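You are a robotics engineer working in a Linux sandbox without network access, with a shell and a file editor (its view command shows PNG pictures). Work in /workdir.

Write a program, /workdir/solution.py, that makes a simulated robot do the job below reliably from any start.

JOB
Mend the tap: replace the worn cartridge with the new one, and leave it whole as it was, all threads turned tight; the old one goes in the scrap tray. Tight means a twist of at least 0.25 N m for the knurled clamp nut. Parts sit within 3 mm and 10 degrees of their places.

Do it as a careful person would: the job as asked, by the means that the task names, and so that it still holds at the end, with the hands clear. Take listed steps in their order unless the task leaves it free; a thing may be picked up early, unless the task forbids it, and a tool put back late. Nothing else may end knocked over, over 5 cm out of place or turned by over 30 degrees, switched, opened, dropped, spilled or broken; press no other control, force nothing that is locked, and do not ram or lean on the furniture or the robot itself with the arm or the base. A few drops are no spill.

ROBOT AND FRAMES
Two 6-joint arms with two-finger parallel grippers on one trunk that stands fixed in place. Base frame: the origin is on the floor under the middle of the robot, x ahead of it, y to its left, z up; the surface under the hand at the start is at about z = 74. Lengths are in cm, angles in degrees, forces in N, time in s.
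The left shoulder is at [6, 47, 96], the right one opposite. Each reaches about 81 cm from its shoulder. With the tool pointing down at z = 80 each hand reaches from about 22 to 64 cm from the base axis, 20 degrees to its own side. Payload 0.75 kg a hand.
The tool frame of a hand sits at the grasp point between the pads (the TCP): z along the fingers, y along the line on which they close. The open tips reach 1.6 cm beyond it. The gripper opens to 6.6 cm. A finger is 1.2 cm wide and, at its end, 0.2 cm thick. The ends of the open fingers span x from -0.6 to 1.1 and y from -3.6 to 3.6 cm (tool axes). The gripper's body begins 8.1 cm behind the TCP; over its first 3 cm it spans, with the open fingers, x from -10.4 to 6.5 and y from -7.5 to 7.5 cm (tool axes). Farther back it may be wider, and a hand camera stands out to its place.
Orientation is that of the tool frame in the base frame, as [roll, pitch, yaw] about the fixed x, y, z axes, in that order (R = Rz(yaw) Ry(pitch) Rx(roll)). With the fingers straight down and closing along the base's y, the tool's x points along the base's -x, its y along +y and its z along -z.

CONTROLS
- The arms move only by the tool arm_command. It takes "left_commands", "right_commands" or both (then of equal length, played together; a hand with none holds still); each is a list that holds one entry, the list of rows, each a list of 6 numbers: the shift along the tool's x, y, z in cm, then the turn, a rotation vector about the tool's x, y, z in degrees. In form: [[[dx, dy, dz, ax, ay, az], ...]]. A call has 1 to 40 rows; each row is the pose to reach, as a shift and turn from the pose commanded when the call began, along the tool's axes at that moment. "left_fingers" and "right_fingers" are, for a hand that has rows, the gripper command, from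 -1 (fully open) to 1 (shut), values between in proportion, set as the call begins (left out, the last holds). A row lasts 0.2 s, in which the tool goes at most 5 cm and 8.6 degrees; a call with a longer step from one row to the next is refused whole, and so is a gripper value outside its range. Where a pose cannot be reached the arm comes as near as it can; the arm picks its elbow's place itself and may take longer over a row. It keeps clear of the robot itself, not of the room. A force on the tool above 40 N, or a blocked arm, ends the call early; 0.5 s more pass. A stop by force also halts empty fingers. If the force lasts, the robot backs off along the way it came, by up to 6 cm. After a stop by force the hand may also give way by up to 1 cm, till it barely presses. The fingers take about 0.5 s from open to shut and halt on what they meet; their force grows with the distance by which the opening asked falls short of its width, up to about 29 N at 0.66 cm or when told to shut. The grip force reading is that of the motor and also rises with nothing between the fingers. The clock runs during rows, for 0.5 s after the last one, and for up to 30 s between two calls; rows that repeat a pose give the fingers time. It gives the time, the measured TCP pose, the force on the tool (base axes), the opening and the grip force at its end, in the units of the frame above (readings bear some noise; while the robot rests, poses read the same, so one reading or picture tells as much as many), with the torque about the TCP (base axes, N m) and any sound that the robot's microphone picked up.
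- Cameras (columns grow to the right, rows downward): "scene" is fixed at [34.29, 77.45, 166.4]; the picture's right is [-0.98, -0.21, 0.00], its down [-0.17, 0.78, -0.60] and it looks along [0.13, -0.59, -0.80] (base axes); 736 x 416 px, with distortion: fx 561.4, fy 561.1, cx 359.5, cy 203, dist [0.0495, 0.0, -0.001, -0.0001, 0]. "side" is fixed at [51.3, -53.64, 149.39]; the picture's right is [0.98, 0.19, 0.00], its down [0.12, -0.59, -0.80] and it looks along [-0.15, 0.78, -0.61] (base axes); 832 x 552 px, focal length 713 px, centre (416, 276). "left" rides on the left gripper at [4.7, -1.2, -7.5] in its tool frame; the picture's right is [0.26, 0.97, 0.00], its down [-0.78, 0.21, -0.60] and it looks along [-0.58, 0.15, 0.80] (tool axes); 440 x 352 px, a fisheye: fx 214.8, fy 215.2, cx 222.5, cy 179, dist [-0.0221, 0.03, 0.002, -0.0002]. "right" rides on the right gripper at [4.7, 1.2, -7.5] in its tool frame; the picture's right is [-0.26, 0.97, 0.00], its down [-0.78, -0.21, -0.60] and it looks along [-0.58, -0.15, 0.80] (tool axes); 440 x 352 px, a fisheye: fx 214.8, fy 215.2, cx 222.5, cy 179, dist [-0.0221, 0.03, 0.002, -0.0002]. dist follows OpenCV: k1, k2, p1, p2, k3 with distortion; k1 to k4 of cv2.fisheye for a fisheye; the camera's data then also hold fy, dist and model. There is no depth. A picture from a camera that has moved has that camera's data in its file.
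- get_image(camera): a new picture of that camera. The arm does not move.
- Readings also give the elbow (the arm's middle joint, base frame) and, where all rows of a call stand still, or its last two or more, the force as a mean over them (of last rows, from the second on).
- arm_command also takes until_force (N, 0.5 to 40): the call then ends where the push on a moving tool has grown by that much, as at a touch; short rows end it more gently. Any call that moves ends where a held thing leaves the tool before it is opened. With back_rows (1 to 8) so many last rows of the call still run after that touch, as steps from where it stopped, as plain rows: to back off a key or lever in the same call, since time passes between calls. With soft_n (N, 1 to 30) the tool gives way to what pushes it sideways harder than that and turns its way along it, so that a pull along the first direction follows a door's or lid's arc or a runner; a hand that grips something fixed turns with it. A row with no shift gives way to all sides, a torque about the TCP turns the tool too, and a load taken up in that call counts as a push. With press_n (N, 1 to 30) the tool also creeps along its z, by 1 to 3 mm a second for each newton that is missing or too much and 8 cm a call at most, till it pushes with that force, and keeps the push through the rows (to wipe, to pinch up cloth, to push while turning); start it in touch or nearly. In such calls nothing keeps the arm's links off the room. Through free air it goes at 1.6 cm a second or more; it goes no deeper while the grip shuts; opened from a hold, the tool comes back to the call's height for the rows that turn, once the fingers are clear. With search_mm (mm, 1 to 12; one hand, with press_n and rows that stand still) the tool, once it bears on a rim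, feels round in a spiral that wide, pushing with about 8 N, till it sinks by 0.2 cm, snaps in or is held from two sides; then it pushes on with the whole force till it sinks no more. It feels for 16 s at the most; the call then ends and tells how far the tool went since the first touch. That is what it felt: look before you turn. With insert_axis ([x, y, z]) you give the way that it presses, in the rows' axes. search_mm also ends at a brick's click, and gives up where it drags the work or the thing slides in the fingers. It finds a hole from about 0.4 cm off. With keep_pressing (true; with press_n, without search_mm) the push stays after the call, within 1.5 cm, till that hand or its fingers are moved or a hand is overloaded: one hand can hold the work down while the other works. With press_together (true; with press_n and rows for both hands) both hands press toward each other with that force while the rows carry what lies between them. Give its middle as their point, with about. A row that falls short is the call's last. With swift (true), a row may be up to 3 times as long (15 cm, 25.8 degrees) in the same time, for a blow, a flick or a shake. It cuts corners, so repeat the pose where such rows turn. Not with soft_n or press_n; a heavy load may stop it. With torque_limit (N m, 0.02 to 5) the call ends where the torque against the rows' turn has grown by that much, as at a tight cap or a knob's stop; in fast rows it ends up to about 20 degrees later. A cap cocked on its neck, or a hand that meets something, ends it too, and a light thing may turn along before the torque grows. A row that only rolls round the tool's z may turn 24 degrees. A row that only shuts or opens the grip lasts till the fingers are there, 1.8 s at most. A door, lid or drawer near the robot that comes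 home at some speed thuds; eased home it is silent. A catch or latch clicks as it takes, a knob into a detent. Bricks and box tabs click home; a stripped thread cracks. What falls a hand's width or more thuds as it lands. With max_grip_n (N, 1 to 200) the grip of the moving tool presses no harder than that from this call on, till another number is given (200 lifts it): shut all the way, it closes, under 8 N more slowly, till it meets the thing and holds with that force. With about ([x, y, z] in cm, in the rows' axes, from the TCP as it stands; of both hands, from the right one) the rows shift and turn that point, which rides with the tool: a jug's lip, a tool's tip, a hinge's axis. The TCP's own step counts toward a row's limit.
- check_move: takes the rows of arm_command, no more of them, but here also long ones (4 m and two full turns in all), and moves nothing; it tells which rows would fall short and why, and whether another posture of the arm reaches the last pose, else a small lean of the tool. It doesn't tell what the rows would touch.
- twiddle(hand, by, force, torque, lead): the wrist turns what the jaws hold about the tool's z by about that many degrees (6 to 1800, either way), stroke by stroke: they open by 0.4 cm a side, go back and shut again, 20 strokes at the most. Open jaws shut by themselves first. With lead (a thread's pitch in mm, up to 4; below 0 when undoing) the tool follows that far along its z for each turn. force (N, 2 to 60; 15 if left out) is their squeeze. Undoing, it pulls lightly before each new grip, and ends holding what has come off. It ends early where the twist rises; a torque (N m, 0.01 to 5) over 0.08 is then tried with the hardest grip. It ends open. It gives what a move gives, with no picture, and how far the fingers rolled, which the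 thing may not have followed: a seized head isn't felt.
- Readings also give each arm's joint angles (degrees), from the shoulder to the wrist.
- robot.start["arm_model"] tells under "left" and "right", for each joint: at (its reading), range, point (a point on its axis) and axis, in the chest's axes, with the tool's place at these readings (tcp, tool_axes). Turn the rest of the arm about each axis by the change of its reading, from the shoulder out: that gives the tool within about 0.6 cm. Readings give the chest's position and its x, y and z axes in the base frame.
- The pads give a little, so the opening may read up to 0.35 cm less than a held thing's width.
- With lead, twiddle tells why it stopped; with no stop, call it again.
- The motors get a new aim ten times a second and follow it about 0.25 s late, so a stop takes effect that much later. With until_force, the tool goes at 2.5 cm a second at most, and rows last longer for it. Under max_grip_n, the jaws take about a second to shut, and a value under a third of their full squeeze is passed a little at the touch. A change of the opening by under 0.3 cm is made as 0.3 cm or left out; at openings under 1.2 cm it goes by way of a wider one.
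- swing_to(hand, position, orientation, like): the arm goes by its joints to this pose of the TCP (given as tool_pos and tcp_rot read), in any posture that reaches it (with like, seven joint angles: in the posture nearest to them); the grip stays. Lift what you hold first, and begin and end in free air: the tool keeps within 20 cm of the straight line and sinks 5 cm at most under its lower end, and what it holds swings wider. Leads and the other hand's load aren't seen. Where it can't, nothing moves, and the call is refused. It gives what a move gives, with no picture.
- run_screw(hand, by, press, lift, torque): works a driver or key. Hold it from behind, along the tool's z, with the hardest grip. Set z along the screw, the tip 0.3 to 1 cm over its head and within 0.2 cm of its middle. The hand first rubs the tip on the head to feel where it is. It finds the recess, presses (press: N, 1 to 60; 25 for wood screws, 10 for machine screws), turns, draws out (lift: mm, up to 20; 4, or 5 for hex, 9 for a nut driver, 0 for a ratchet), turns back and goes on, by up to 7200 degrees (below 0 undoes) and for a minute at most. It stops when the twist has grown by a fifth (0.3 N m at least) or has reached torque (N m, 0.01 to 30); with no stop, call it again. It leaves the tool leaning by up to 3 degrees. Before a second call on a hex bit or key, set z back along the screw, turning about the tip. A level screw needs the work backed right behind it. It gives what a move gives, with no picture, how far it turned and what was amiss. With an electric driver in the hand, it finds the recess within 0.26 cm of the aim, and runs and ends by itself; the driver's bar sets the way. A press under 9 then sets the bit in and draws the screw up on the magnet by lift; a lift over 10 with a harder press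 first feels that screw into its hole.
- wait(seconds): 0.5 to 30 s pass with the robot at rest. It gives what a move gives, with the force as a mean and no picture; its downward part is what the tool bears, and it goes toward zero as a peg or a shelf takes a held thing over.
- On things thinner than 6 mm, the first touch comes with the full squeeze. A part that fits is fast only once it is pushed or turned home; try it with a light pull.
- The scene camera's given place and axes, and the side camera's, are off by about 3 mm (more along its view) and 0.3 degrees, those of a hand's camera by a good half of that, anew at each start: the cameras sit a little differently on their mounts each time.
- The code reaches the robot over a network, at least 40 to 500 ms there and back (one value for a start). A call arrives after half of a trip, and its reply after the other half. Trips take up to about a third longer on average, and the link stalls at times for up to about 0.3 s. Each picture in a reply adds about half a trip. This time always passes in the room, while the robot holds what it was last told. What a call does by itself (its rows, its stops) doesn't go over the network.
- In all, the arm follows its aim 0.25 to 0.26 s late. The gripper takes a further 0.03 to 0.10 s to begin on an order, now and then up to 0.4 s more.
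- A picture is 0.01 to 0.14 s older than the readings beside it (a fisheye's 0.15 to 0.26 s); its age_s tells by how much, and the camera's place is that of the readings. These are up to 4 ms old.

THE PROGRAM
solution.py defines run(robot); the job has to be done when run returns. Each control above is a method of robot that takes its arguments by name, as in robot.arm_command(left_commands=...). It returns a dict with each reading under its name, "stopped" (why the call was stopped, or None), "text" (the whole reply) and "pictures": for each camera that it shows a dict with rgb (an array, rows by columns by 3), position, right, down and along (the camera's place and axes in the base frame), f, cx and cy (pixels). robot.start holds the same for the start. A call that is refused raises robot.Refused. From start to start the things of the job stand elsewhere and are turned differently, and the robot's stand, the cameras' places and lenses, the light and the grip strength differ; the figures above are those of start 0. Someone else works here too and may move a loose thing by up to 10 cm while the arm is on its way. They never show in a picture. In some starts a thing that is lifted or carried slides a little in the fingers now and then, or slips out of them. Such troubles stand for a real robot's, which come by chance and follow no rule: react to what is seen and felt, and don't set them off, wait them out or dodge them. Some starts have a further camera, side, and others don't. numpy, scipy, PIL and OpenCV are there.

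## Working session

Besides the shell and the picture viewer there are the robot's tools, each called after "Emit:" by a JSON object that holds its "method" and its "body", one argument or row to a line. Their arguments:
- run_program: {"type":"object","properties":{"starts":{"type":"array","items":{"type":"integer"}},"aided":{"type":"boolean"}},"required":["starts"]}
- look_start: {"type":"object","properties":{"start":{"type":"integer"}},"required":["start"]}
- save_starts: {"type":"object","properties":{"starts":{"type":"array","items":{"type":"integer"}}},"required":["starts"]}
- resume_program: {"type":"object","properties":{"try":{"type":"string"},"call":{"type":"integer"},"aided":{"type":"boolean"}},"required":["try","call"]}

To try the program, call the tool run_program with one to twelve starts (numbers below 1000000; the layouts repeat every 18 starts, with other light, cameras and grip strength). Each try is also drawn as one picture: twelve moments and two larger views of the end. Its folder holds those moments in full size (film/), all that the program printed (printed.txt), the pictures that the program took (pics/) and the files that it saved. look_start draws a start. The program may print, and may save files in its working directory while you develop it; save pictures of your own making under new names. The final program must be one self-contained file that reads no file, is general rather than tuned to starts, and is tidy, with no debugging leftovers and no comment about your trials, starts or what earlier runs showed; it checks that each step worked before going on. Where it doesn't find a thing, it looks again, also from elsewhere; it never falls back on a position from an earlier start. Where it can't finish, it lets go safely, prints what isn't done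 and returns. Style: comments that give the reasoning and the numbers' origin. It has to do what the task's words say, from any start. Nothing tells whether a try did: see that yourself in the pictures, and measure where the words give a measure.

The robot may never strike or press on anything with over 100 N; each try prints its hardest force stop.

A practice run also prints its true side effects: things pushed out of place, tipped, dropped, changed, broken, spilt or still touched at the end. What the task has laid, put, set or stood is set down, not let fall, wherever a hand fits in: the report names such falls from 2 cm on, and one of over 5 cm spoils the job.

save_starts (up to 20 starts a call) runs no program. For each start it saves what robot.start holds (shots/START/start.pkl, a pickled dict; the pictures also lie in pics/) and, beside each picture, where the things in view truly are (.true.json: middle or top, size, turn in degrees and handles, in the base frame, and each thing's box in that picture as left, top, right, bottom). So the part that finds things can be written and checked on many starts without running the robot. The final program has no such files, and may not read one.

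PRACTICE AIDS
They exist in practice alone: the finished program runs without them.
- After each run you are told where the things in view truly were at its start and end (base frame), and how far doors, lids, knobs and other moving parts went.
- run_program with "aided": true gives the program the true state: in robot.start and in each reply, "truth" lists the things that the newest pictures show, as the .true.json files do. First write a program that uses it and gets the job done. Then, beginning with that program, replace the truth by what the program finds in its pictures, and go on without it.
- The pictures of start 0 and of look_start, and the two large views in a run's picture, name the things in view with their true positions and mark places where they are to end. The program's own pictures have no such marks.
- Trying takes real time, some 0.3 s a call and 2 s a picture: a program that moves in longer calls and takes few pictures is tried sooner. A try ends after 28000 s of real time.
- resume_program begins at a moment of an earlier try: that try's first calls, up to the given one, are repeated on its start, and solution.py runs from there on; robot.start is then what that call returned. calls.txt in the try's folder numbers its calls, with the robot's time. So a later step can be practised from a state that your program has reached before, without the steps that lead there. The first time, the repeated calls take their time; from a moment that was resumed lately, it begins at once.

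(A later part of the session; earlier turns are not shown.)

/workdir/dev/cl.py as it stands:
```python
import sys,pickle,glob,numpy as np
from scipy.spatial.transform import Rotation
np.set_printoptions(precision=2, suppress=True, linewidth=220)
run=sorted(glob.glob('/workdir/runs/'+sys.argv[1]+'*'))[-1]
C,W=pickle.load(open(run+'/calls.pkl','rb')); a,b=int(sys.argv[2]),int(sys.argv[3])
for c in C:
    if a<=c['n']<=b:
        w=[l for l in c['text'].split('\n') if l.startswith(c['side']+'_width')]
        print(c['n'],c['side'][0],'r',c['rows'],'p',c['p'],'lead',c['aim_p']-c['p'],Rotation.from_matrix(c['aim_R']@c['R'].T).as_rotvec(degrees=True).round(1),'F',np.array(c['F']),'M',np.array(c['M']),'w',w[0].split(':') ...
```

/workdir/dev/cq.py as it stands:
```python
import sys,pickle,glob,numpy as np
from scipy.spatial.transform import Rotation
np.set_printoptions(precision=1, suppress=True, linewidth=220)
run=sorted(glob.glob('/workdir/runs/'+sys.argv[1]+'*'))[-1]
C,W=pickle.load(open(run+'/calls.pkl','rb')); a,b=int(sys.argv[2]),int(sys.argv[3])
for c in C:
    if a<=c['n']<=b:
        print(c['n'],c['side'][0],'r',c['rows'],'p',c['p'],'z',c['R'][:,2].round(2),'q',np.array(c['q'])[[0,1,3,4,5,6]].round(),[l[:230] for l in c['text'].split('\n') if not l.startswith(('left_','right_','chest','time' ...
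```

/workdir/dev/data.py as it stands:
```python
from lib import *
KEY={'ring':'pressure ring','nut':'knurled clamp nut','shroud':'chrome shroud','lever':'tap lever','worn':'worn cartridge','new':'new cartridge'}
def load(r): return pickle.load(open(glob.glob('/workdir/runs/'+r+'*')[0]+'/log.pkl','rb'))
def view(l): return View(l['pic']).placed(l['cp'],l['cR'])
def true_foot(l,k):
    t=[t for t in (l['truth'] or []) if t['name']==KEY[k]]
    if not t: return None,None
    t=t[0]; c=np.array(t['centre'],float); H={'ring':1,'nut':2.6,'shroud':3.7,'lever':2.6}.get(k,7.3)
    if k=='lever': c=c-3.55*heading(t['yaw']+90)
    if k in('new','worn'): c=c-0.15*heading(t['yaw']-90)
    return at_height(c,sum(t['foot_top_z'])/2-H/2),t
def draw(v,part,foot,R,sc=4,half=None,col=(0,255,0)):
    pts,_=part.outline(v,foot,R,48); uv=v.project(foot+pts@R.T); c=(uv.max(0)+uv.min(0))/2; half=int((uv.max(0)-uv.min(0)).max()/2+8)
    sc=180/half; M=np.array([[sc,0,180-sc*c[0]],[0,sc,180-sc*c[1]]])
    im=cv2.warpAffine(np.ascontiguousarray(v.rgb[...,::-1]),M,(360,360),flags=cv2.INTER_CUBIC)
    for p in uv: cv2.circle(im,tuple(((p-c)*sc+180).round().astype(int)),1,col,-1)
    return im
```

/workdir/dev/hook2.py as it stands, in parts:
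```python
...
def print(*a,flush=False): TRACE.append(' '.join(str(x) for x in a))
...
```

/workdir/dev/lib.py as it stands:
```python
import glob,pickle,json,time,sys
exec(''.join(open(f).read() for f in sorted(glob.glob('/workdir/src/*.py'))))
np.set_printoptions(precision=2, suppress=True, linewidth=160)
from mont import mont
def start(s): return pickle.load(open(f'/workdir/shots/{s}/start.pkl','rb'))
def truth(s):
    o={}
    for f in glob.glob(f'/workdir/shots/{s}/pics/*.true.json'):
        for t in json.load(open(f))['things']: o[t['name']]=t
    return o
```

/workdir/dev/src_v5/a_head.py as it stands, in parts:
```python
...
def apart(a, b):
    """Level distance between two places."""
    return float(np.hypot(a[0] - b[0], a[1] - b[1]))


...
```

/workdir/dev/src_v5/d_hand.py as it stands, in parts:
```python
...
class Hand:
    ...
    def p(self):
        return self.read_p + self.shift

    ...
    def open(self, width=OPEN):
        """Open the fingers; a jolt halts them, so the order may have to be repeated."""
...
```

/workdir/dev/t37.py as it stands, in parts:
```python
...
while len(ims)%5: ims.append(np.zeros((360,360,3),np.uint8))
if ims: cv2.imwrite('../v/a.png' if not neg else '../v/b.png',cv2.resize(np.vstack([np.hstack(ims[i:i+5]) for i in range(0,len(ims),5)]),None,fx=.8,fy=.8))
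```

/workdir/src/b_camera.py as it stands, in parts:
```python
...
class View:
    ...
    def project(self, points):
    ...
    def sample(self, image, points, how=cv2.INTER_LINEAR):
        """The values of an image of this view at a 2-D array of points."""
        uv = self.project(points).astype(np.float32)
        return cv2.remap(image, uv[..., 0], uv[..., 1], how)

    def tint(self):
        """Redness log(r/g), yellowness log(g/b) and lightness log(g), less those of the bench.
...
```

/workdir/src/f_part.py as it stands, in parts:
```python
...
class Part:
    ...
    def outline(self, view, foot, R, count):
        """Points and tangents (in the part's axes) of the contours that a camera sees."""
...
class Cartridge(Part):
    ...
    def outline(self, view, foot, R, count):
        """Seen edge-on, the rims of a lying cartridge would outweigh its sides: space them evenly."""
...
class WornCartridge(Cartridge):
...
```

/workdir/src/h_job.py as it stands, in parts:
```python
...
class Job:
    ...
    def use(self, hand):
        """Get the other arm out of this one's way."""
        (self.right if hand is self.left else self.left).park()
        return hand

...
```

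```bash
cd /workdir/dev && for s in 2 5; do echo "=== $s"; awk '/test loss of shroud/{f=1} f' ../runs/033_start$s/trace.txt | cut -c1-170 | head -18; done; echo; python3 cq.py 033_start8 176 184; echo; python3 cl.py 033_start17 212 238 | cut -c1-200;  python3 cq.py 033_start17 228 237
```

```text
=== 2
test loss of shroud; trying again
> recover shroud n 533 t 1024 wall 1368
> pick_up shroud n 534 t 1025 wall 1369
    fit 63 shroud q 0.25 [33.42 39.27 74.  ] d [-0.14  1.85 -0.  ] tilt 0.1 yaw -81.9 T [31.4, 54.9] y-170 t180 z74.0
    fit 63 shroud q 0.00 [41.59 31.1  74.  ] d [ 8.03 -6.31  0.  ] tilt 0.1 yaw -81.9 T [31.4, 54.9] y-170 t180 z74.0
> seek shroud n 537 t 1029 wall 1374
    fit 64 shroud q 0.55 [40.78 43.39 74.  ] d [3.44 7.3  0.  ] tilt 0.1 yaw -81.9 T [31.4, 54.9] y-170 t180 z74.0
    fit 65 shroud q 0.42 [40.23 43.26 74.  ] d [8.56 7.44 0.  ] tilt 0.1 yaw -81.9 T [31.4, 54.9] y-170 t180 z74.0
    fit 66 shroud q 0.00 [44.86 20.13 74.  ] d [ 8.26 -0.69  0.  ] tilt 0.1 yaw -81.9 T [31.4, 54.9] y-170 t180 z74.0
    fit 67 shroud q 0.59 [31.41 55.21 74.01] d [-6.1   3.16  0.01] tilt 0.1 yaw -81.9 T [31.4, 54.9] y-170 t180 z74.0
    fit 68 shroud q 0.58 [31.43 54.91 74.02] d [ 0.02 -0.3   0.02] tilt 0.2 yaw -81.9 T [31.4, 54.9] y-170 t180 z74.0
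    fit 69 shroud q 0.55 [31.48 55.04 74.04] d [0.04 0.13 0.02] tilt 0.7 yaw -81.9 T [31.4, 54.8] y-169 t180 z74.0
    grip left 0 calls 8 w 5.46 j6 2 held [0.4  0.04 2.41] F [ 1.1 -0.5  6.2]
> put_on shroud n 557 t 1061 wall 1415
    fit 70 shroud q 0.48 [49.16 26.43 93.82] d [-0.01  0.12  0.21] tilt 4.4 yaw -31.9 T [49.1, 25.9] y-119 t175 z93.3
    fit 70 shroud q 0.52 [49.12 26.94 93.11] d [-0.04  0.62 -0.51] tilt 7.9 yaw -32.2 T [49.1, 25.9] y-119 t175 z93.3
    press 4   4s d [ 0.01 -0.01 -0.43] F [-1.7 -0.2  9.9] | anchored d [-0.01  0.    0.01] F [ 2.1 -0.3  3.1] foot [49.02 25.37 88.33] w 5.46
    press 7  {'search_mm': 4} 18s d [-0.26  0.06 -0.08] F [12.3 -5.   8.3] | anchored d [0.   0.01 0.01] F [ 3.8 -2.3  0.4] foot [48.82 25.41 88.26] w 5.46
=== 5
test loss of shroud; trying again
> recover shroud n 465 t 867 wall 1238
> pick_up shroud n 466 t 868 wall 1239
    fit 57 shroud q 0.50 [34.56 26.39 74.01] d [ 0.76 -1.85  0.01] tilt 0.1 yaw -87.3 T [34.1, 27.9] y-177 t0 z74.0
    fit 58 shroud q 0.48 [35.63 24.84 74.01] d [ 1.07 -1.55  0.01] tilt 0.1 yaw -87.3 T [34.1, 27.9] y-177 t0 z74.0
    fit 58 shroud q 0.53 [35.88 25.36 74.  ] d [ 1.32 -1.03 -0.  ] tilt 0.1 yaw -87.3 T [34.1, 27.9] y-177 t0 z74.0
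    fit 59 shroud q 0.56 [35.76 25.32 74.03] d [-0.12 -0.03  0.03] tilt 0.1 yaw -87.3 T [34.1, 27.9] y-177 t0 z74.0
    grip left 0 calls 8 w 5.48 j6 -2 held [ 0.1  -0.01  2.5 ] F [-0.7  1.8  2.3]
> put_on shroud n 480 t 884 wall 1261
    fit 60 shroud q 0.58 [48.94 15.31 93.61] d [ 0.04  0.21 -0.18] tilt 2.1 yaw 2.5 T [48.8, 14.9] y0 t178 z93.8
    fit 60 shroud q 0.62 [48.87 15.07 94.05] d [-0.03 -0.03  0.26] tilt 3.1 yaw 2.6 T [48.8, 14.9] y0 t178 z93.8
    press 4   4s d [ 0.   -0.01  0.01] F [ 1.8 -2.5  4.8] | anchored d [-0.06  0.03 -0.01] F [-0.2 -1.6 -0.6] foot [48.99 15.08 88.53] w 5.48
   STOP 491 stopped in row 2 (left hand): it sank and bears again, or is held from two sides
    press 7  {'search_mm': 4} 6s d [ 0.19  0.58 -0.85] F [ 2.7 -2.   4.4] | anchored d [-0.01  0.    0.  ] F [ 2.9 -2.4  0.9] foot [49.19 15.63 87.67] w 5.48
the shroud did not find its way in; trying again
> recover shroud n 492 t 907 wall 1313
    press 30 up  3s d [-0.15 -0.06  4.92] F [ 0.  -0.3 -2.9] | anchored d [-0.09  0.12 -0.29] F [ 6.7 -5.1  0.6] foot [48.89 15.74 92.31] w 5.48
> stand_aside shroud n 494 t 910 wall 1321

176 r r 7 p [30.5 11.3 87.9] z [ 0.2  0.7 -0.7] q [  67.   37.   81. -175.  -18.  175.] ["right joints allow a turn about the tool's z of: [0.0, 0.0]"]
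178 r r 2 p [30.5 11.3 87.9] z [ 0.2  0.7 -0.7] q [  67.   37.   81. -175.  -18.  175.] ["right joints allow a turn about the tool's z of: [0.0, 0.0]"]
179 r r 5 p [30.1 11.2 90.8] z [ 0.2  0.6 -0.7] q [  67.   35.   78. -175.  -25.  175.] ["right joints allow a turn about the tool's z of: [0.0, 0.0]"]
180 r r 3 p [30.1 11.3 92.8] z [ 0.2  0.6 -0.7] q [  67.   33.   76. -175.  -28.  175.] ["right joints allow a turn about the tool's z of: [0.0, 0.0]"]
181 r r 4 p [30.  11.4 96.8] z [ 0.2  0.6 -0.7] q [  67.   31.   72. -175.  -35.  175.] ["right joints allow a turn about the tool's z of: [0.0, -350.0]"]
182 r r 40 p [30.1 10.8 97.5] z [ 0.2  0.6 -0.7] q [  66.   30.   73. -175.  -35.  175.] ['right hand out of reach, approached as far as the arm can: row 4 (row 4: joint 4, 6 at its end (1 is at the shoulder); short by 0.6 cm and 2.0 degrees)', "right joints allow a turn about the tool's z of: [0.0, -350.0]"]
183 r r 40 p [30.3  9.  97.6] z [ 0.2  0.6 -0.8] q [  66.   27.   78. -175.  -34.  175.] ['right hand out of reach, approached as far as the arm can: row 5 (row 5: joint 4, 6 at its end (1 is at the shoulder); short by 0.8 cm and 2.0 degrees)', "right joints allow a turn about the tool's z of: [0.0, -350.0]"]

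212 l r 10 p [30.53  8.11 83.53] lead [ 0.03 -0.14  0.21] [-0.4 -0.4 -0.2] F [ 0.4 -1.5  1.7] M [ 0.12 -0.01  0.09] w  6.55  
214 l r 2 p [30.53  8.85 82.68] lead [ 0.2  -0.09  0.44] [-0.6 -0.2 -0.3] F [ 1.  -1.5  1.6] M [0.14 0.   0.09] w  6.55  
216 l r 2 p [30.49  8.88 82.59] lead [ 0.24 -0.12  0.53] [-0.7 -0.4 -0.1] F [ 0.   0.5 -0.2] M [-0.05 -0.02 -0.09] w  4.35 {'left_fingers': -0.3333333333333335} 
217 l r 3 p [30.57  8.92 81.13] lead [ 0.26 -0.   -0.13] [-0.1 -0.  -0.1] F [-0.1 -1.6  4.8] M [0.17 0.37 0.07] w  4.35  
218 l r 3 p [30.57  8.93 81.11] lead [0. 0. 0.] [0. 0. 0.] F [-0.3 -0.5  5.3] M [0.17 0.49 0.07] w  4.35  
219 l r 3 p [30.58  8.94 81.1 ] lead [0. 0. 0.] [0. 0. 0.] F [-0.3 -0.2  6.6] M [0.16 0.6  0.1 ] w  4.35  
220 l r 3 p [30.58  8.95 81.09] lead [0. 0. 0.] [0. 0. 0.] F [-0.2 -0.6  5.8] M [0.17 0.66 0.09] w  4.35  
221 l r 3 p [30.58  8.95 81.08] lead [0. 0. 0.] [0. 0. 0.] F [-0.1 -0.9  5.9] M [0.21 0.74 0.09] w  4.35  
222 l r 3 p [30.57  8.94 81.07] lead [0. 0. 0.] [0. 0. 0.] F [-0.8 -0.2  6.2] M [0.21 0.75 0.06] w  4.35  
223 l r 3 p [30.57  8.94 81.07] lead [0. 0. 0.] [0. 0. 0.] F [-0.1 -0.4  7.6] M [0.23 0.78 0.09] w  4.35  
224 l r 3 p [30.57  8.94 81.06] lead [0. 0. 0.] [0. 0. 0.] F [-1.3 -0.3  6.1] M [0.21 0.82 0.06] w  4.35  
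225 l r 3 p [30.57  8.94 81.06] lead [0. 0. 0.] [0. 0. 0.] F [-0.7  0.1  7.7] M [0.23 0.86 0.05] w  4.35  
226 l r 3 p [30.57  8.94 81.06] lead [0. 0. 0.] [0. 0. 0.] F [-1.7  0.4  6.9] M [0.22 0.85 0.05] w  4.35  
227 l r 3 p [30.57  8.94 81.05] lead [0. 0. 0.] [0. 0. 0.] F [-1.3  0.5  7.1] M [0.21 0.86 0.04] w  4.35  
228 l r 3 p [30.57  8.94 81.05] lead [0. 0. 0.] [0. 0. 0.] F [-0.8  0.4  5.9] M [0.22 0.94 0.07] w  4.35  
229 l r 3 p [30.57  8.94 81.05] lead [0. 0. 0.] [0. 0. 0.] F [0.  0.5 7.2] M [0.2  0.9  0.06] w  4.35  
230 l r 3 p [30.57  8.94 81.05] lead [0. 0. 0.] [0. 0. 0.] F [-1.2  0.3  7. ] M [0.2  0.92 0.05] w  4.35  
231 l r 3 p [30.57  8.94 81.05] lead [0. 0. 0.] [0. 0. 0.] F [-1.2  0.4  7.4] M [ 0.17  0.94 -0.01] w  4.35  
232 l r 3 p [30.57  8.94 81.05] lead [0. 0. 0.] [0. 0. 0.] F [-0.4  1.   7.1] M [0.23 0.96 0.  ] w  4.35  
233 l r 3 p [30.57  8.94 81.04] lead [0. 0. 0.] [0. 0. 0.] F [-0.3  0.7  8.7] M [0.2  1.   0.01] w  4.35  
234 l r 3 p [30.57  8.94 81.04] lead [0. 0. 0.] [0. 0. 0.] F [-1.1  1.2  7.9] M [ 0.19  0.97 -0.04] w  4.35  
235 l r 3 p [30.57  8.93 81.04] lead [0. 0. 0.] [0. 0. 0.] F [-1.   0.6  7.6] M [0.2  0.99 0.01] w  4.35  
236 l r 3 p [30.57  8.93 81.04] lead [0. 0. 0.] [0. 0. 0.] F [-0.7  0.6  8.3] M [ 0.2   0.99 -0.01] w  4.35  
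237 l r 2 p [30.59  8.91 81.15] lead [ 0.14 -0.23  0.82] [-1.  -0.4  0.2] F [-0.2 -3.9  1.6] M [0.18 0.47 0.14] w  4.35  
238 l r 2 p [30.6   8.99 81.07] lead [ 0.13 -0.31  0.9 ] [-0.9 -0.8 -0.1] F [-0.1 -1.5 -1.4] M [0.   0.16 0.04] w  6.55 {'left_fingers': -1.0} 
228 l r 3 p [30.6  8.9 81. ] z [ 0.5 -0.1 -0.8] q [ 68.  26. 112. -53.  34. -75.] ["left hand out of reach, approached as far as the arm can: row 1 (row 1: the arm would meet the robot's body; short by 0.8 cm and 0.0 degrees)", "left joints allow a turn about the tool's z of: [0.0, -250.0]"]
229 l r 3 p [30.6  8.9 81. ] z [ 0.5 -0.1 -0.8] q [ 68.  26. 112. -53.  34. -75.] ["left hand out of reach, approached as far as the arm can: row 1 (row 1: the arm would meet the robot's body; short by 0.8 cm and 0.0 degrees)", "left joints allow a turn about the tool's z of: [0.0, -250.0]"]
230 l r 3 p [30.6  8.9 81. ] z [ 0.5 -0.1 -0.8] q [ 68.  26. 112. -53.  34. -75.] ["left hand out of reach, approached as far as the arm can: row 1 (row 1: the arm would meet the robot's body; short by 0.9 cm and 0.0 degrees)", "left joints allow a turn about the tool's z of: [0.0, -250.0]"]
231 l r 3 p [30.6  8.9 81. ] z [ 0.5 -0.1 -0.8] q [ 68.  26. 112. -53.  34. -75.] ["left hand out of reach, approached as far as the arm can: row 1 (row 1: the arm would meet the robot's body; short by 0.8 cm and 0.0 degrees)", "left joints allow a turn about the tool's z of: [0.0, -250.0]"]
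232 l r 3 p [30.6  8.9 81. ] z [ 0.5 -0.1 -0.8] q [ 68.  26. 112. -53.  34. -75.] ["left hand out of reach, approached as far as the arm can: row 1 (row 1: the arm would meet the robot's body; short by 0.8 cm and 0.0 degrees)", "left joints allow a turn about the tool's z of: [0.0, -250.0]"]
233 l r 3 p [30.6  8.9 81. ] z [ 0.5 -0.1 -0.8] q [ 68.  26. 112. -53.  34. -75.] ["left hand out of reach, approached as far as the arm can: row 1 (row 1: the arm would meet the robot's body; short by 0.8 cm and 0.0 degrees)", "left joints allow a turn about the tool's z of: [0.0, -250.0]"]
234 l r 3 p [30.6  8.9 81. ] z [ 0.5 -0.1 -0.8] q [ 68.  26. 112. -53.  34. -75.] ["left hand out of reach, approached as far as the arm can: row 1 (row 1: the arm would meet the robot's body; short by 0.8 cm and 0.0 degrees)", "left joints allow a turn about the tool's z of: [0.0, -250.0]"]
235 l r 3 p [30.6  8.9 81. ] z [ 0.5 -0.1 -0.8] q [ 68.  26. 112. -53.  34. -75.] ["left hand out of reach, approached as far as the arm can: row 1 (row 1: the arm would meet the robot's body; short by 0.8 cm and 0.0 degrees)", "left joints allow a turn about the tool's z of: [0.0, -250.0]"]
236 l r 3 p [30.6  8.9 81. ] z [ 0.5 -0.1 -0.8] q [ 68.  26. 112. -53.  34. -75.] ["left hand out of reach, approached as far as the arm can: row 1 (row 1: the arm would meet the robot's body; short by 0.8 cm and 0.0 degrees)", "left joints allow a turn about the tool's z of: [0.0, -250.0]"]
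237 l r 2 p [30.6  8.9 81.2] z [ 0.5 -0.1 -0.8] q [ 68.  26. 112. -53.  34. -75.] ["left joints allow a turn about the tool's z of: [100.0, -250.0]"]
```

```bash
cd /workdir/dev && cat > t38.py <<'E'
from data import *
L=load('033_start3'); ims=[]
for i in (23,25,26,27,28,32):
    l=L[i]; v=view(l); im=np.ascontiguousarray(v.rgb[...,::-1]).copy()
    name,foot,R,aside,h,tilt,q,f,Q=l['fits'][-1]; p=WornCartridge(); pts,_=p.outline(v,f,Q,48)
    im=cv2.resize(im,None,fx=1.4,fy=1.4)
    for uv in v.project(f+pts@Q.T): cv2.circle(im,tuple((uv*1.4).astype(int)),1,(0,255,0),-1)
    cv2.putText(im,'%d %.2f'%(i,q),(5,20),0,.7,(255,255,255),2); ims.append(im)
cv2.imwrite('../v/a.png',np.vstack([np.hstack(ims[:3]),np.hstack(ims[3:])]))
E
python3 t38.py
```

```text
(no output)
```

View /workdir/v/a.png

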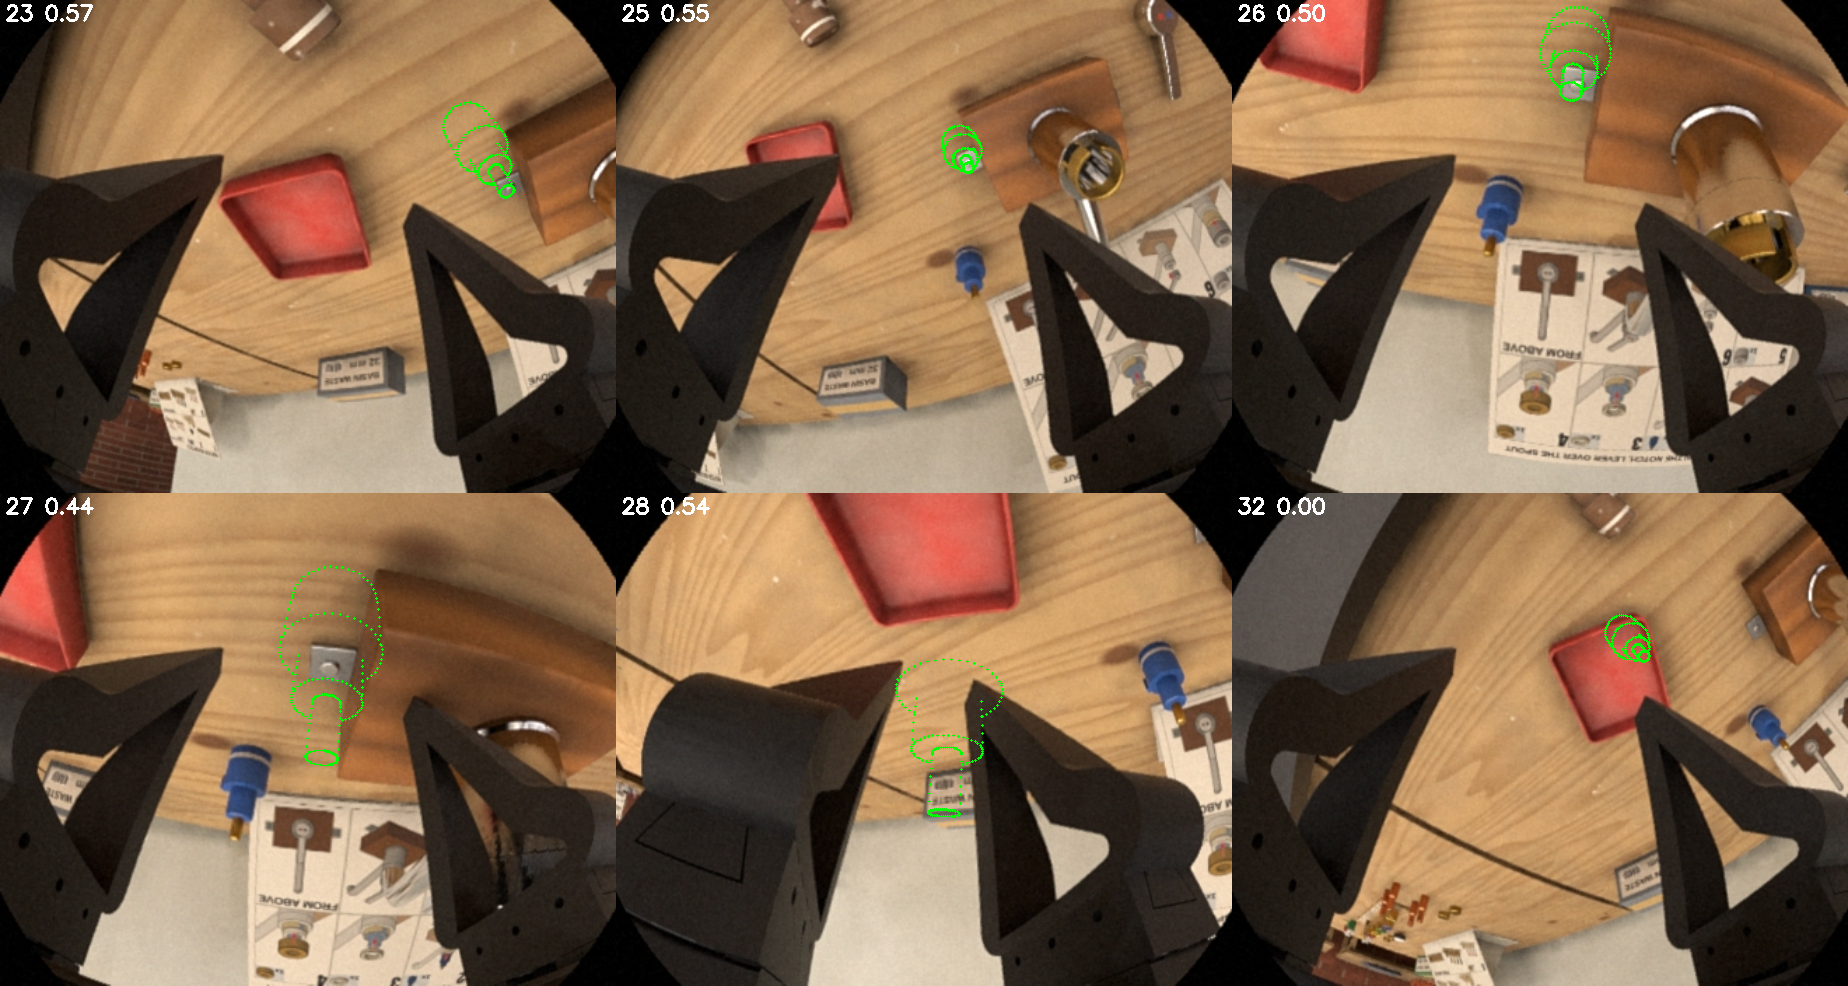

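```bash
cd /workdir/runs && for f in 0[12]*/trace.txt 03*/trace.txt 0[12]*/printed.txt; do if grep -q "slipped" $f; then echo "== $f"; grep -A7 "slipped" $f | grep -E "slipped|fit|lying" | head -3 | cut -c1-150; fi; done 2>/dev/null | head -90; ls -d 0*/ | sed 's/_.*//' | uniq -c | tr '\n' ' '
```

```text
== 028_start39/trace.txt
the new cartridge slipped; trying again
    fit 33 new cart q 0.00 [37.13  6.65 74.  ] d [-0.1   0.71  0.  ] tilt 0.1 yaw -92.3 T [25.9, 2.2] y-13 t90 z73.1
    fit 33 new cart q 0.00 [40.34 -4.31 74.02] d [  3.11 -10.25   0.02] tilt 0.6 yaw -92.3 T [25.9, 2.2] y-13 t90 z73.1
== 028_start42/trace.txt
the new cartridge slipped; trying again
    fit 29 new cart q 0.00 [51.93  3.36 73.99] d [-1.85 -1.37 -0.01] tilt 0.3 yaw -0.0 T [51.2, 3.4] y-119 t0 z74.0
    fit 29 new cart q 0.73 [51.35  2.94 74.01] d [-2.43 -1.8   0.01] tilt 0.5 yaw -0.0 T [51.2, 3.4] y-119 t0 z74.0
== 032_start7/trace.txt
the new cartridge slipped; trying again
    fit 30 new cart q 0.00 [45.   -3.61 73.99] d [-1.84  1.76 -0.01] tilt 0.8 yaw 0.0 T [41.2, -15.8] y-88 t90 z73.1
    lying 30 new cart q 0.00 [48.53 -9.03 75.57] head -178 T [41.2, -15.8] y-88 t90 z73.1
== 022_start14/printed.txt
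    raise Mishap(f"the {self.part.name} slipped")
<run_path>.Mishap: the new cartridge slipped
== 026_start21/printed.txt
the clamp nut slipped; trying again
    fit 44 clamp nu q 0.00 [33.16 33.68 74.01] d [0.36 2.04 0.01] tilt 0.0 yaw -157.6 T [33.6, 35.0] y-89 t0 z74.0
    fit 44 clamp nu q 0.79 [33.94 34.89 73.97] d [ 1.14  3.26 -0.03] tilt 0.2 yaw -157.6 T [33.6, 35.0] y-89 t0 z74.0
== 027_start28/printed.txt
the new cartridge slipped; trying again
    fit 29 new cart q 0.72 [53.78 -5.88 74.01] d [-0.33  0.01  0.01] tilt 0.2 yaw 0.0 T [54.4, -6.1] y-123 t0 z74.0
    fit 30 new cart q 0.56 [53.82 -5.95 73.99] d [ 0.04 -0.07 -0.01] tilt 0.2 yaw 0.0 T [54.4, -6.1] y-123 t0 z74.0
== 027_start35/printed.txt
the clamp nut slipped; trying again
    fit 43 clamp nu q 0.99 [33.08 38.63 74.03] d [-0.62 -1.52  0.03] tilt 0.1 yaw -133.0 T [33.0, 39.8] y-76 t0 z74.0
    fit 44 clamp nu q 0.95 [33.13 38.78 74.05] d [0.04 0.15 0.02] tilt 0.1 yaw -133.0 T [33.0, 39.8] y-76 t0 z74.0
== 028_start39/printed.txt
the new cartridge slipped; trying again
Stopped: the new cartridge was not found.  Not done: fitting the new cartridge, fitting the pressure ring, fit
== 028_start42/printed.txt
the new cartridge slipped; trying again
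      1 002       1 003       1 004       3 005       1 006       1 007       1 008       1 009       1 010       1 011       1 012       1 013       1 014       1 015       1 016       1 017       1 018       1 019       1 020       1 021       1 022       1 023       1 024       3 025       4 026      12 027      12 028       4 029       6 030       6 031       6 032       6 033 
```

```bash
cd /workdir/dev && cat > t39.py <<'E'
from data import *
import collections
out=collections.defaultdict(list)
for d in sorted(glob.glob('../runs/028_*')+glob.glob('../runs/03[23]_*')+glob.glob('../runs/027_*')):
    try: L=pickle.load(open(d+'/log.pkl','rb'))
    except: continue
    for i,l in enumerate(L):
        for name,foot,R,aside,h,tilt,q,f,Q in l.get('fits',[]):
            if 'Cart' not in name or q<0.4: continue
            key='worn' if name[0]=='W' else 'new'
            tf,t=true_foot(l,key); v=view(l)
            good=tf is not None and t['tilt']<20 and apart(tf,f)<2
            if tf is None: continue
            pts=np.array([[f+z*Q[:,2] for z in np.arange(5.8,7.01,.2)]])
            ti=np.median(v.sample(v.tint(),pts)[0],0)
            out[key,good].append((*ti,q,np.linalg.norm(f-v.p),d[8:],i,l['tag']))
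for k,a in out.items():
    A=np.array([x[:5] for x in a],float); print(k,len(A)); print(np.percentile(A,[0,2,10,50,90,98,100],axis=0))
pickle.dump(dict(out),open('stem.pkl','wb'))
import matplotlib; matplotlib.use('Agg'); import matplotlib.pyplot as plt
fig,ax=plt.subplots(1,2,figsize=(13,6))
for k,a in out.items():
    A=np.array([x[:5] for x in a],float); ax[0].plot(A[:,0],A[:,1],'.',label=str(k)); ax[1].plot(A[:,0],A[:,2],'.')
ax[0].legend(); ax[0].grid(); ax[1].grid(); plt.savefig('../v/a.png')
E
python3 t39.py
```

```text
('worn', True) 308
[[-0.23  0.03 -1.58  0.49 12.04]
 [-0.22  0.04 -1.49  0.54 12.22]
 [-0.2   0.06 -1.38  0.59 12.93]
 [-0.13  0.16 -0.92  0.71 13.81]
 [-0.06  0.29 -0.37  0.83 19.49]
 [-0.01  0.37 -0.31  0.87 20.13]
 [ 0.05  0.42 -0.27  0.89 21.38]]
('new', True) 240
[[-0.24 -0.11 -1.29  0.55 12.14]
 [-0.12  0.22 -1.1   0.57 12.38]
 [-0.    0.27 -0.95  0.61 12.91]
 [ 0.06  0.37 -0.64  0.7  14.01]
 [ 0.18  0.5   0.17  0.82 20.1 ]
 [ 0.22  0.65  0.5   0.85 20.55]
 [ 0.26  0.81  0.57  0.89 22.28]]
('new', False) 6
[[-0.66 -0.84 -0.34  0.44 30.1 ]
 [-0.66 -0.84 -0.34  0.44 30.11]
 [-0.66 -0.84 -0.34  0.44 30.16]
 [-0.64 -0.83 -0.31  0.48 30.87]
 [-0.52 -0.76 -0.17  0.49 32.19]
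 [-0.48 -0.73 -0.09  0.5  32.4 ]
 [-0.47 -0.72 -0.07  0.5  32.45]]
('worn', False) 48
[[-0.2  -0.32 -1.29  0.4  18.39]
 [-0.2  -0.32 -0.67  0.4  18.41]
 [-0.19 -0.31 -0.46  0.42 18.79]
 [-0.01 -0.06 -0.08  0.5  30.32]
 [ 0.06  0.22  0.24  0.59 34.27]
 [ 0.08  0.26  0.3   0.62 35.67]
 [ 0.1   0.27  0.41  0.63 35.68]]Traceback (most recent call last):
  File "/workdir/dev/t39.py", line 20, in <module>
    import matplotlib; matplotlib.use('Agg'); import matplotlib.pyplot as plt
    ^^^^^^^^^^^^^^^^^
ModuleNotFoundError: No module named 'matplotlib'
```

```bash
cd /workdir/dev && python3 - <<'E'
import pickle,numpy as np
np.set_printoptions(precision=2,suppress=True,linewidth=200)
o=pickle.load(open('stem.pkl','rb'))
W=np.array([x[:5] for x in o['worn',True]],float)
print('true: red-yellow/2',np.percentile(W[:,0]-W[:,1]/2,[0,2,10,50,90,98,100]))
print('true: dist',np.percentile(np.hypot(W[:,0]+.13,W[:,1]-.18),[0,50,90,98,100]))
for x in o['worn',False]: print(np.array(x[:5],float),'%.2f'%(x[0]-x[1]/2),*x[5:])
E
```

```text
true: red-yellow/2 [-0.28 -0.26 -0.24 -0.22 -0.19 -0.16 -0.08]
true: dist [0.   0.1  0.16 0.22 0.25]
[ 0.04 -0.08 -0.37  0.42 19.32] 0.08 032_start12 23 pick_up worn
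[-0.03  0.15  0.22  0.4  31.81] -0.10 032_start12 26 seek worn
[-0.03  0.19  0.26  0.42 31.76] -0.12 032_start12 30 seek worn
[ 0.06 -0.06 -0.46  0.49 30.07] 0.09 032_start12 34 seek worn
[-0.17 -0.25 -0.22  0.5  34.47] -0.05 032_start12 37 seek worn
[-0.17 -0.31 -0.06  0.52 30.96] -0.02 032_start12 38 seek worn
[-0.19 -0.32  0.13  0.5  30.59] -0.03 032_start12 40 seek worn
[ 0.1  -0.02 -1.29  0.49 31.26] 0.11 032_start12 42 seek worn
[ 0.05 -0.09 -0.19  0.48 31.4 ] 0.09 032_start12 43 seek worn
[ 0.06 -0.06 -0.41  0.51 29.47] 0.09 032_start12 46 seek worn
[ 0.06 -0.07 -0.46  0.48 29.44] 0.09 032_start12 49 seek worn
[-0.01  0.27  0.1   0.55 34.19] -0.14 032_start12 50 seek worn
[ 0.01  0.18 -0.07  0.47 30.96] -0.08 032_start12 51 seek worn
[-0.    0.22 -0.03  0.51 34.16] -0.12 032_start12 52 seek worn
[ 0.06 -0.06 -0.4   0.42 19.43] 0.09 032_start2 23 pick_up worn
[ 0.    0.22  0.02  0.62 35.56] -0.11 032_start2 24 seek worn
[ 0.01  0.22  0.03  0.58 35.48] -0.11 032_start2 25 seek worn
[ 0.02  0.2  -0.03  0.5  32.21] -0.08 032_start2 29 seek worn
[ 0.08 -0.04 -0.61  0.56 32.64] 0.10 032_start2 30 seek worn
[ 0.04 -0.08 -0.31  0.41 18.42] 0.08 032_start2 31 pick_up worn
[ 0.    0.25  0.03  0.63 35.68] -0.12 032_start2 33 seek worn
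[ 0.    0.23  0.02  0.62 35.67] -0.11 032_start2 34 seek worn
[-0.14 -0.26 -0.09  0.57 33.2 ] -0.01 032_start2 37 seek worn
[-0.01 -0.08 -0.16  0.44 19.36] 0.03 032_start2 38 pick_up worn
[-0.01 -0.08 -0.15  0.44 19.35] 0.03 032_start2 38 pick_up worn
[-0.19 -0.31  0.24  0.5  30.6 ] -0.04 032_start2 39 seek worn
[-0.18 -0.29 -0.17  0.45 18.57] -0.03 032_start2 40 pick_up worn
[-0.18 -0.29 -0.17  0.43 18.56] -0.03 032_start2 40 pick_up worn
[-0.19 -0.31  0.26  0.54 30.41] -0.04 032_start2 41 seek worn
[-0.19 -0.31  0.06  0.47 18.39] -0.03 032_start2 42 pick_up worn
[-0.19 -0.31  0.24  0.49 30.47] -0.03 032_start2 43 seek worn
[-0.18 -0.31  0.41  0.62 31.78] -0.03 032_start2 46 seek worn
[ 0.03  0.   -0.2   0.42 18.83] 0.03 032_start3 23 pick_up worn
[-0.03 -0.02  0.12  0.44 24.07] -0.02 032_start8 23 pick_up worn
[ 0.07 -0.04 -0.44  0.59 29.54] 0.10 032_start8 28 seek worn
[ 0.   -0.01 -0.63  0.55 29.46] 0.01 032_start8 33 seek worn
[-0.05 -0.   -0.59  0.58 31.82] -0.04 032_start8 34 seek worn
[ 0.01  0.01  0.01  0.42 22.07] 0.00 033_start17 24 pick_up worn
[ 0.01 -0.02 -0.36  0.46 30.22] 0.02 033_start17 25 seek worn
[ 0.06 -0.06 -0.42  0.4  19.58] 0.09 033_start2 23 pick_up worn
[-0.18 -0.29 -0.08  0.57 22.46] -0.04 033_start3 23 pick_up worn
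[-0.   -0.   -0.05  0.45 20.06] -0.00 033_start3 24 pick_up worn
[ 0.01 -0.   -0.1   0.42 22.81] 0.01 033_start3 24 pick_up worn
[-0.2  -0.32  0.29  0.55 31.22] -0.04 033_start3 25 seek worn
[-0.2  -0.32  0.19  0.57 31.11] -0.04 033_start3 34 seek worn
[-0.14 -0.25 -0.07  0.5  18.97] -0.02 033_start3 35 pick_up worn
[-0.17 -0.29 -0.1   0.45 18.7 ] -0.03 033_start3 35 pick_up worn
[-0.2  -0.32  0.3   0.55 30.16] -0.04 033_start3 36 seek worn
```

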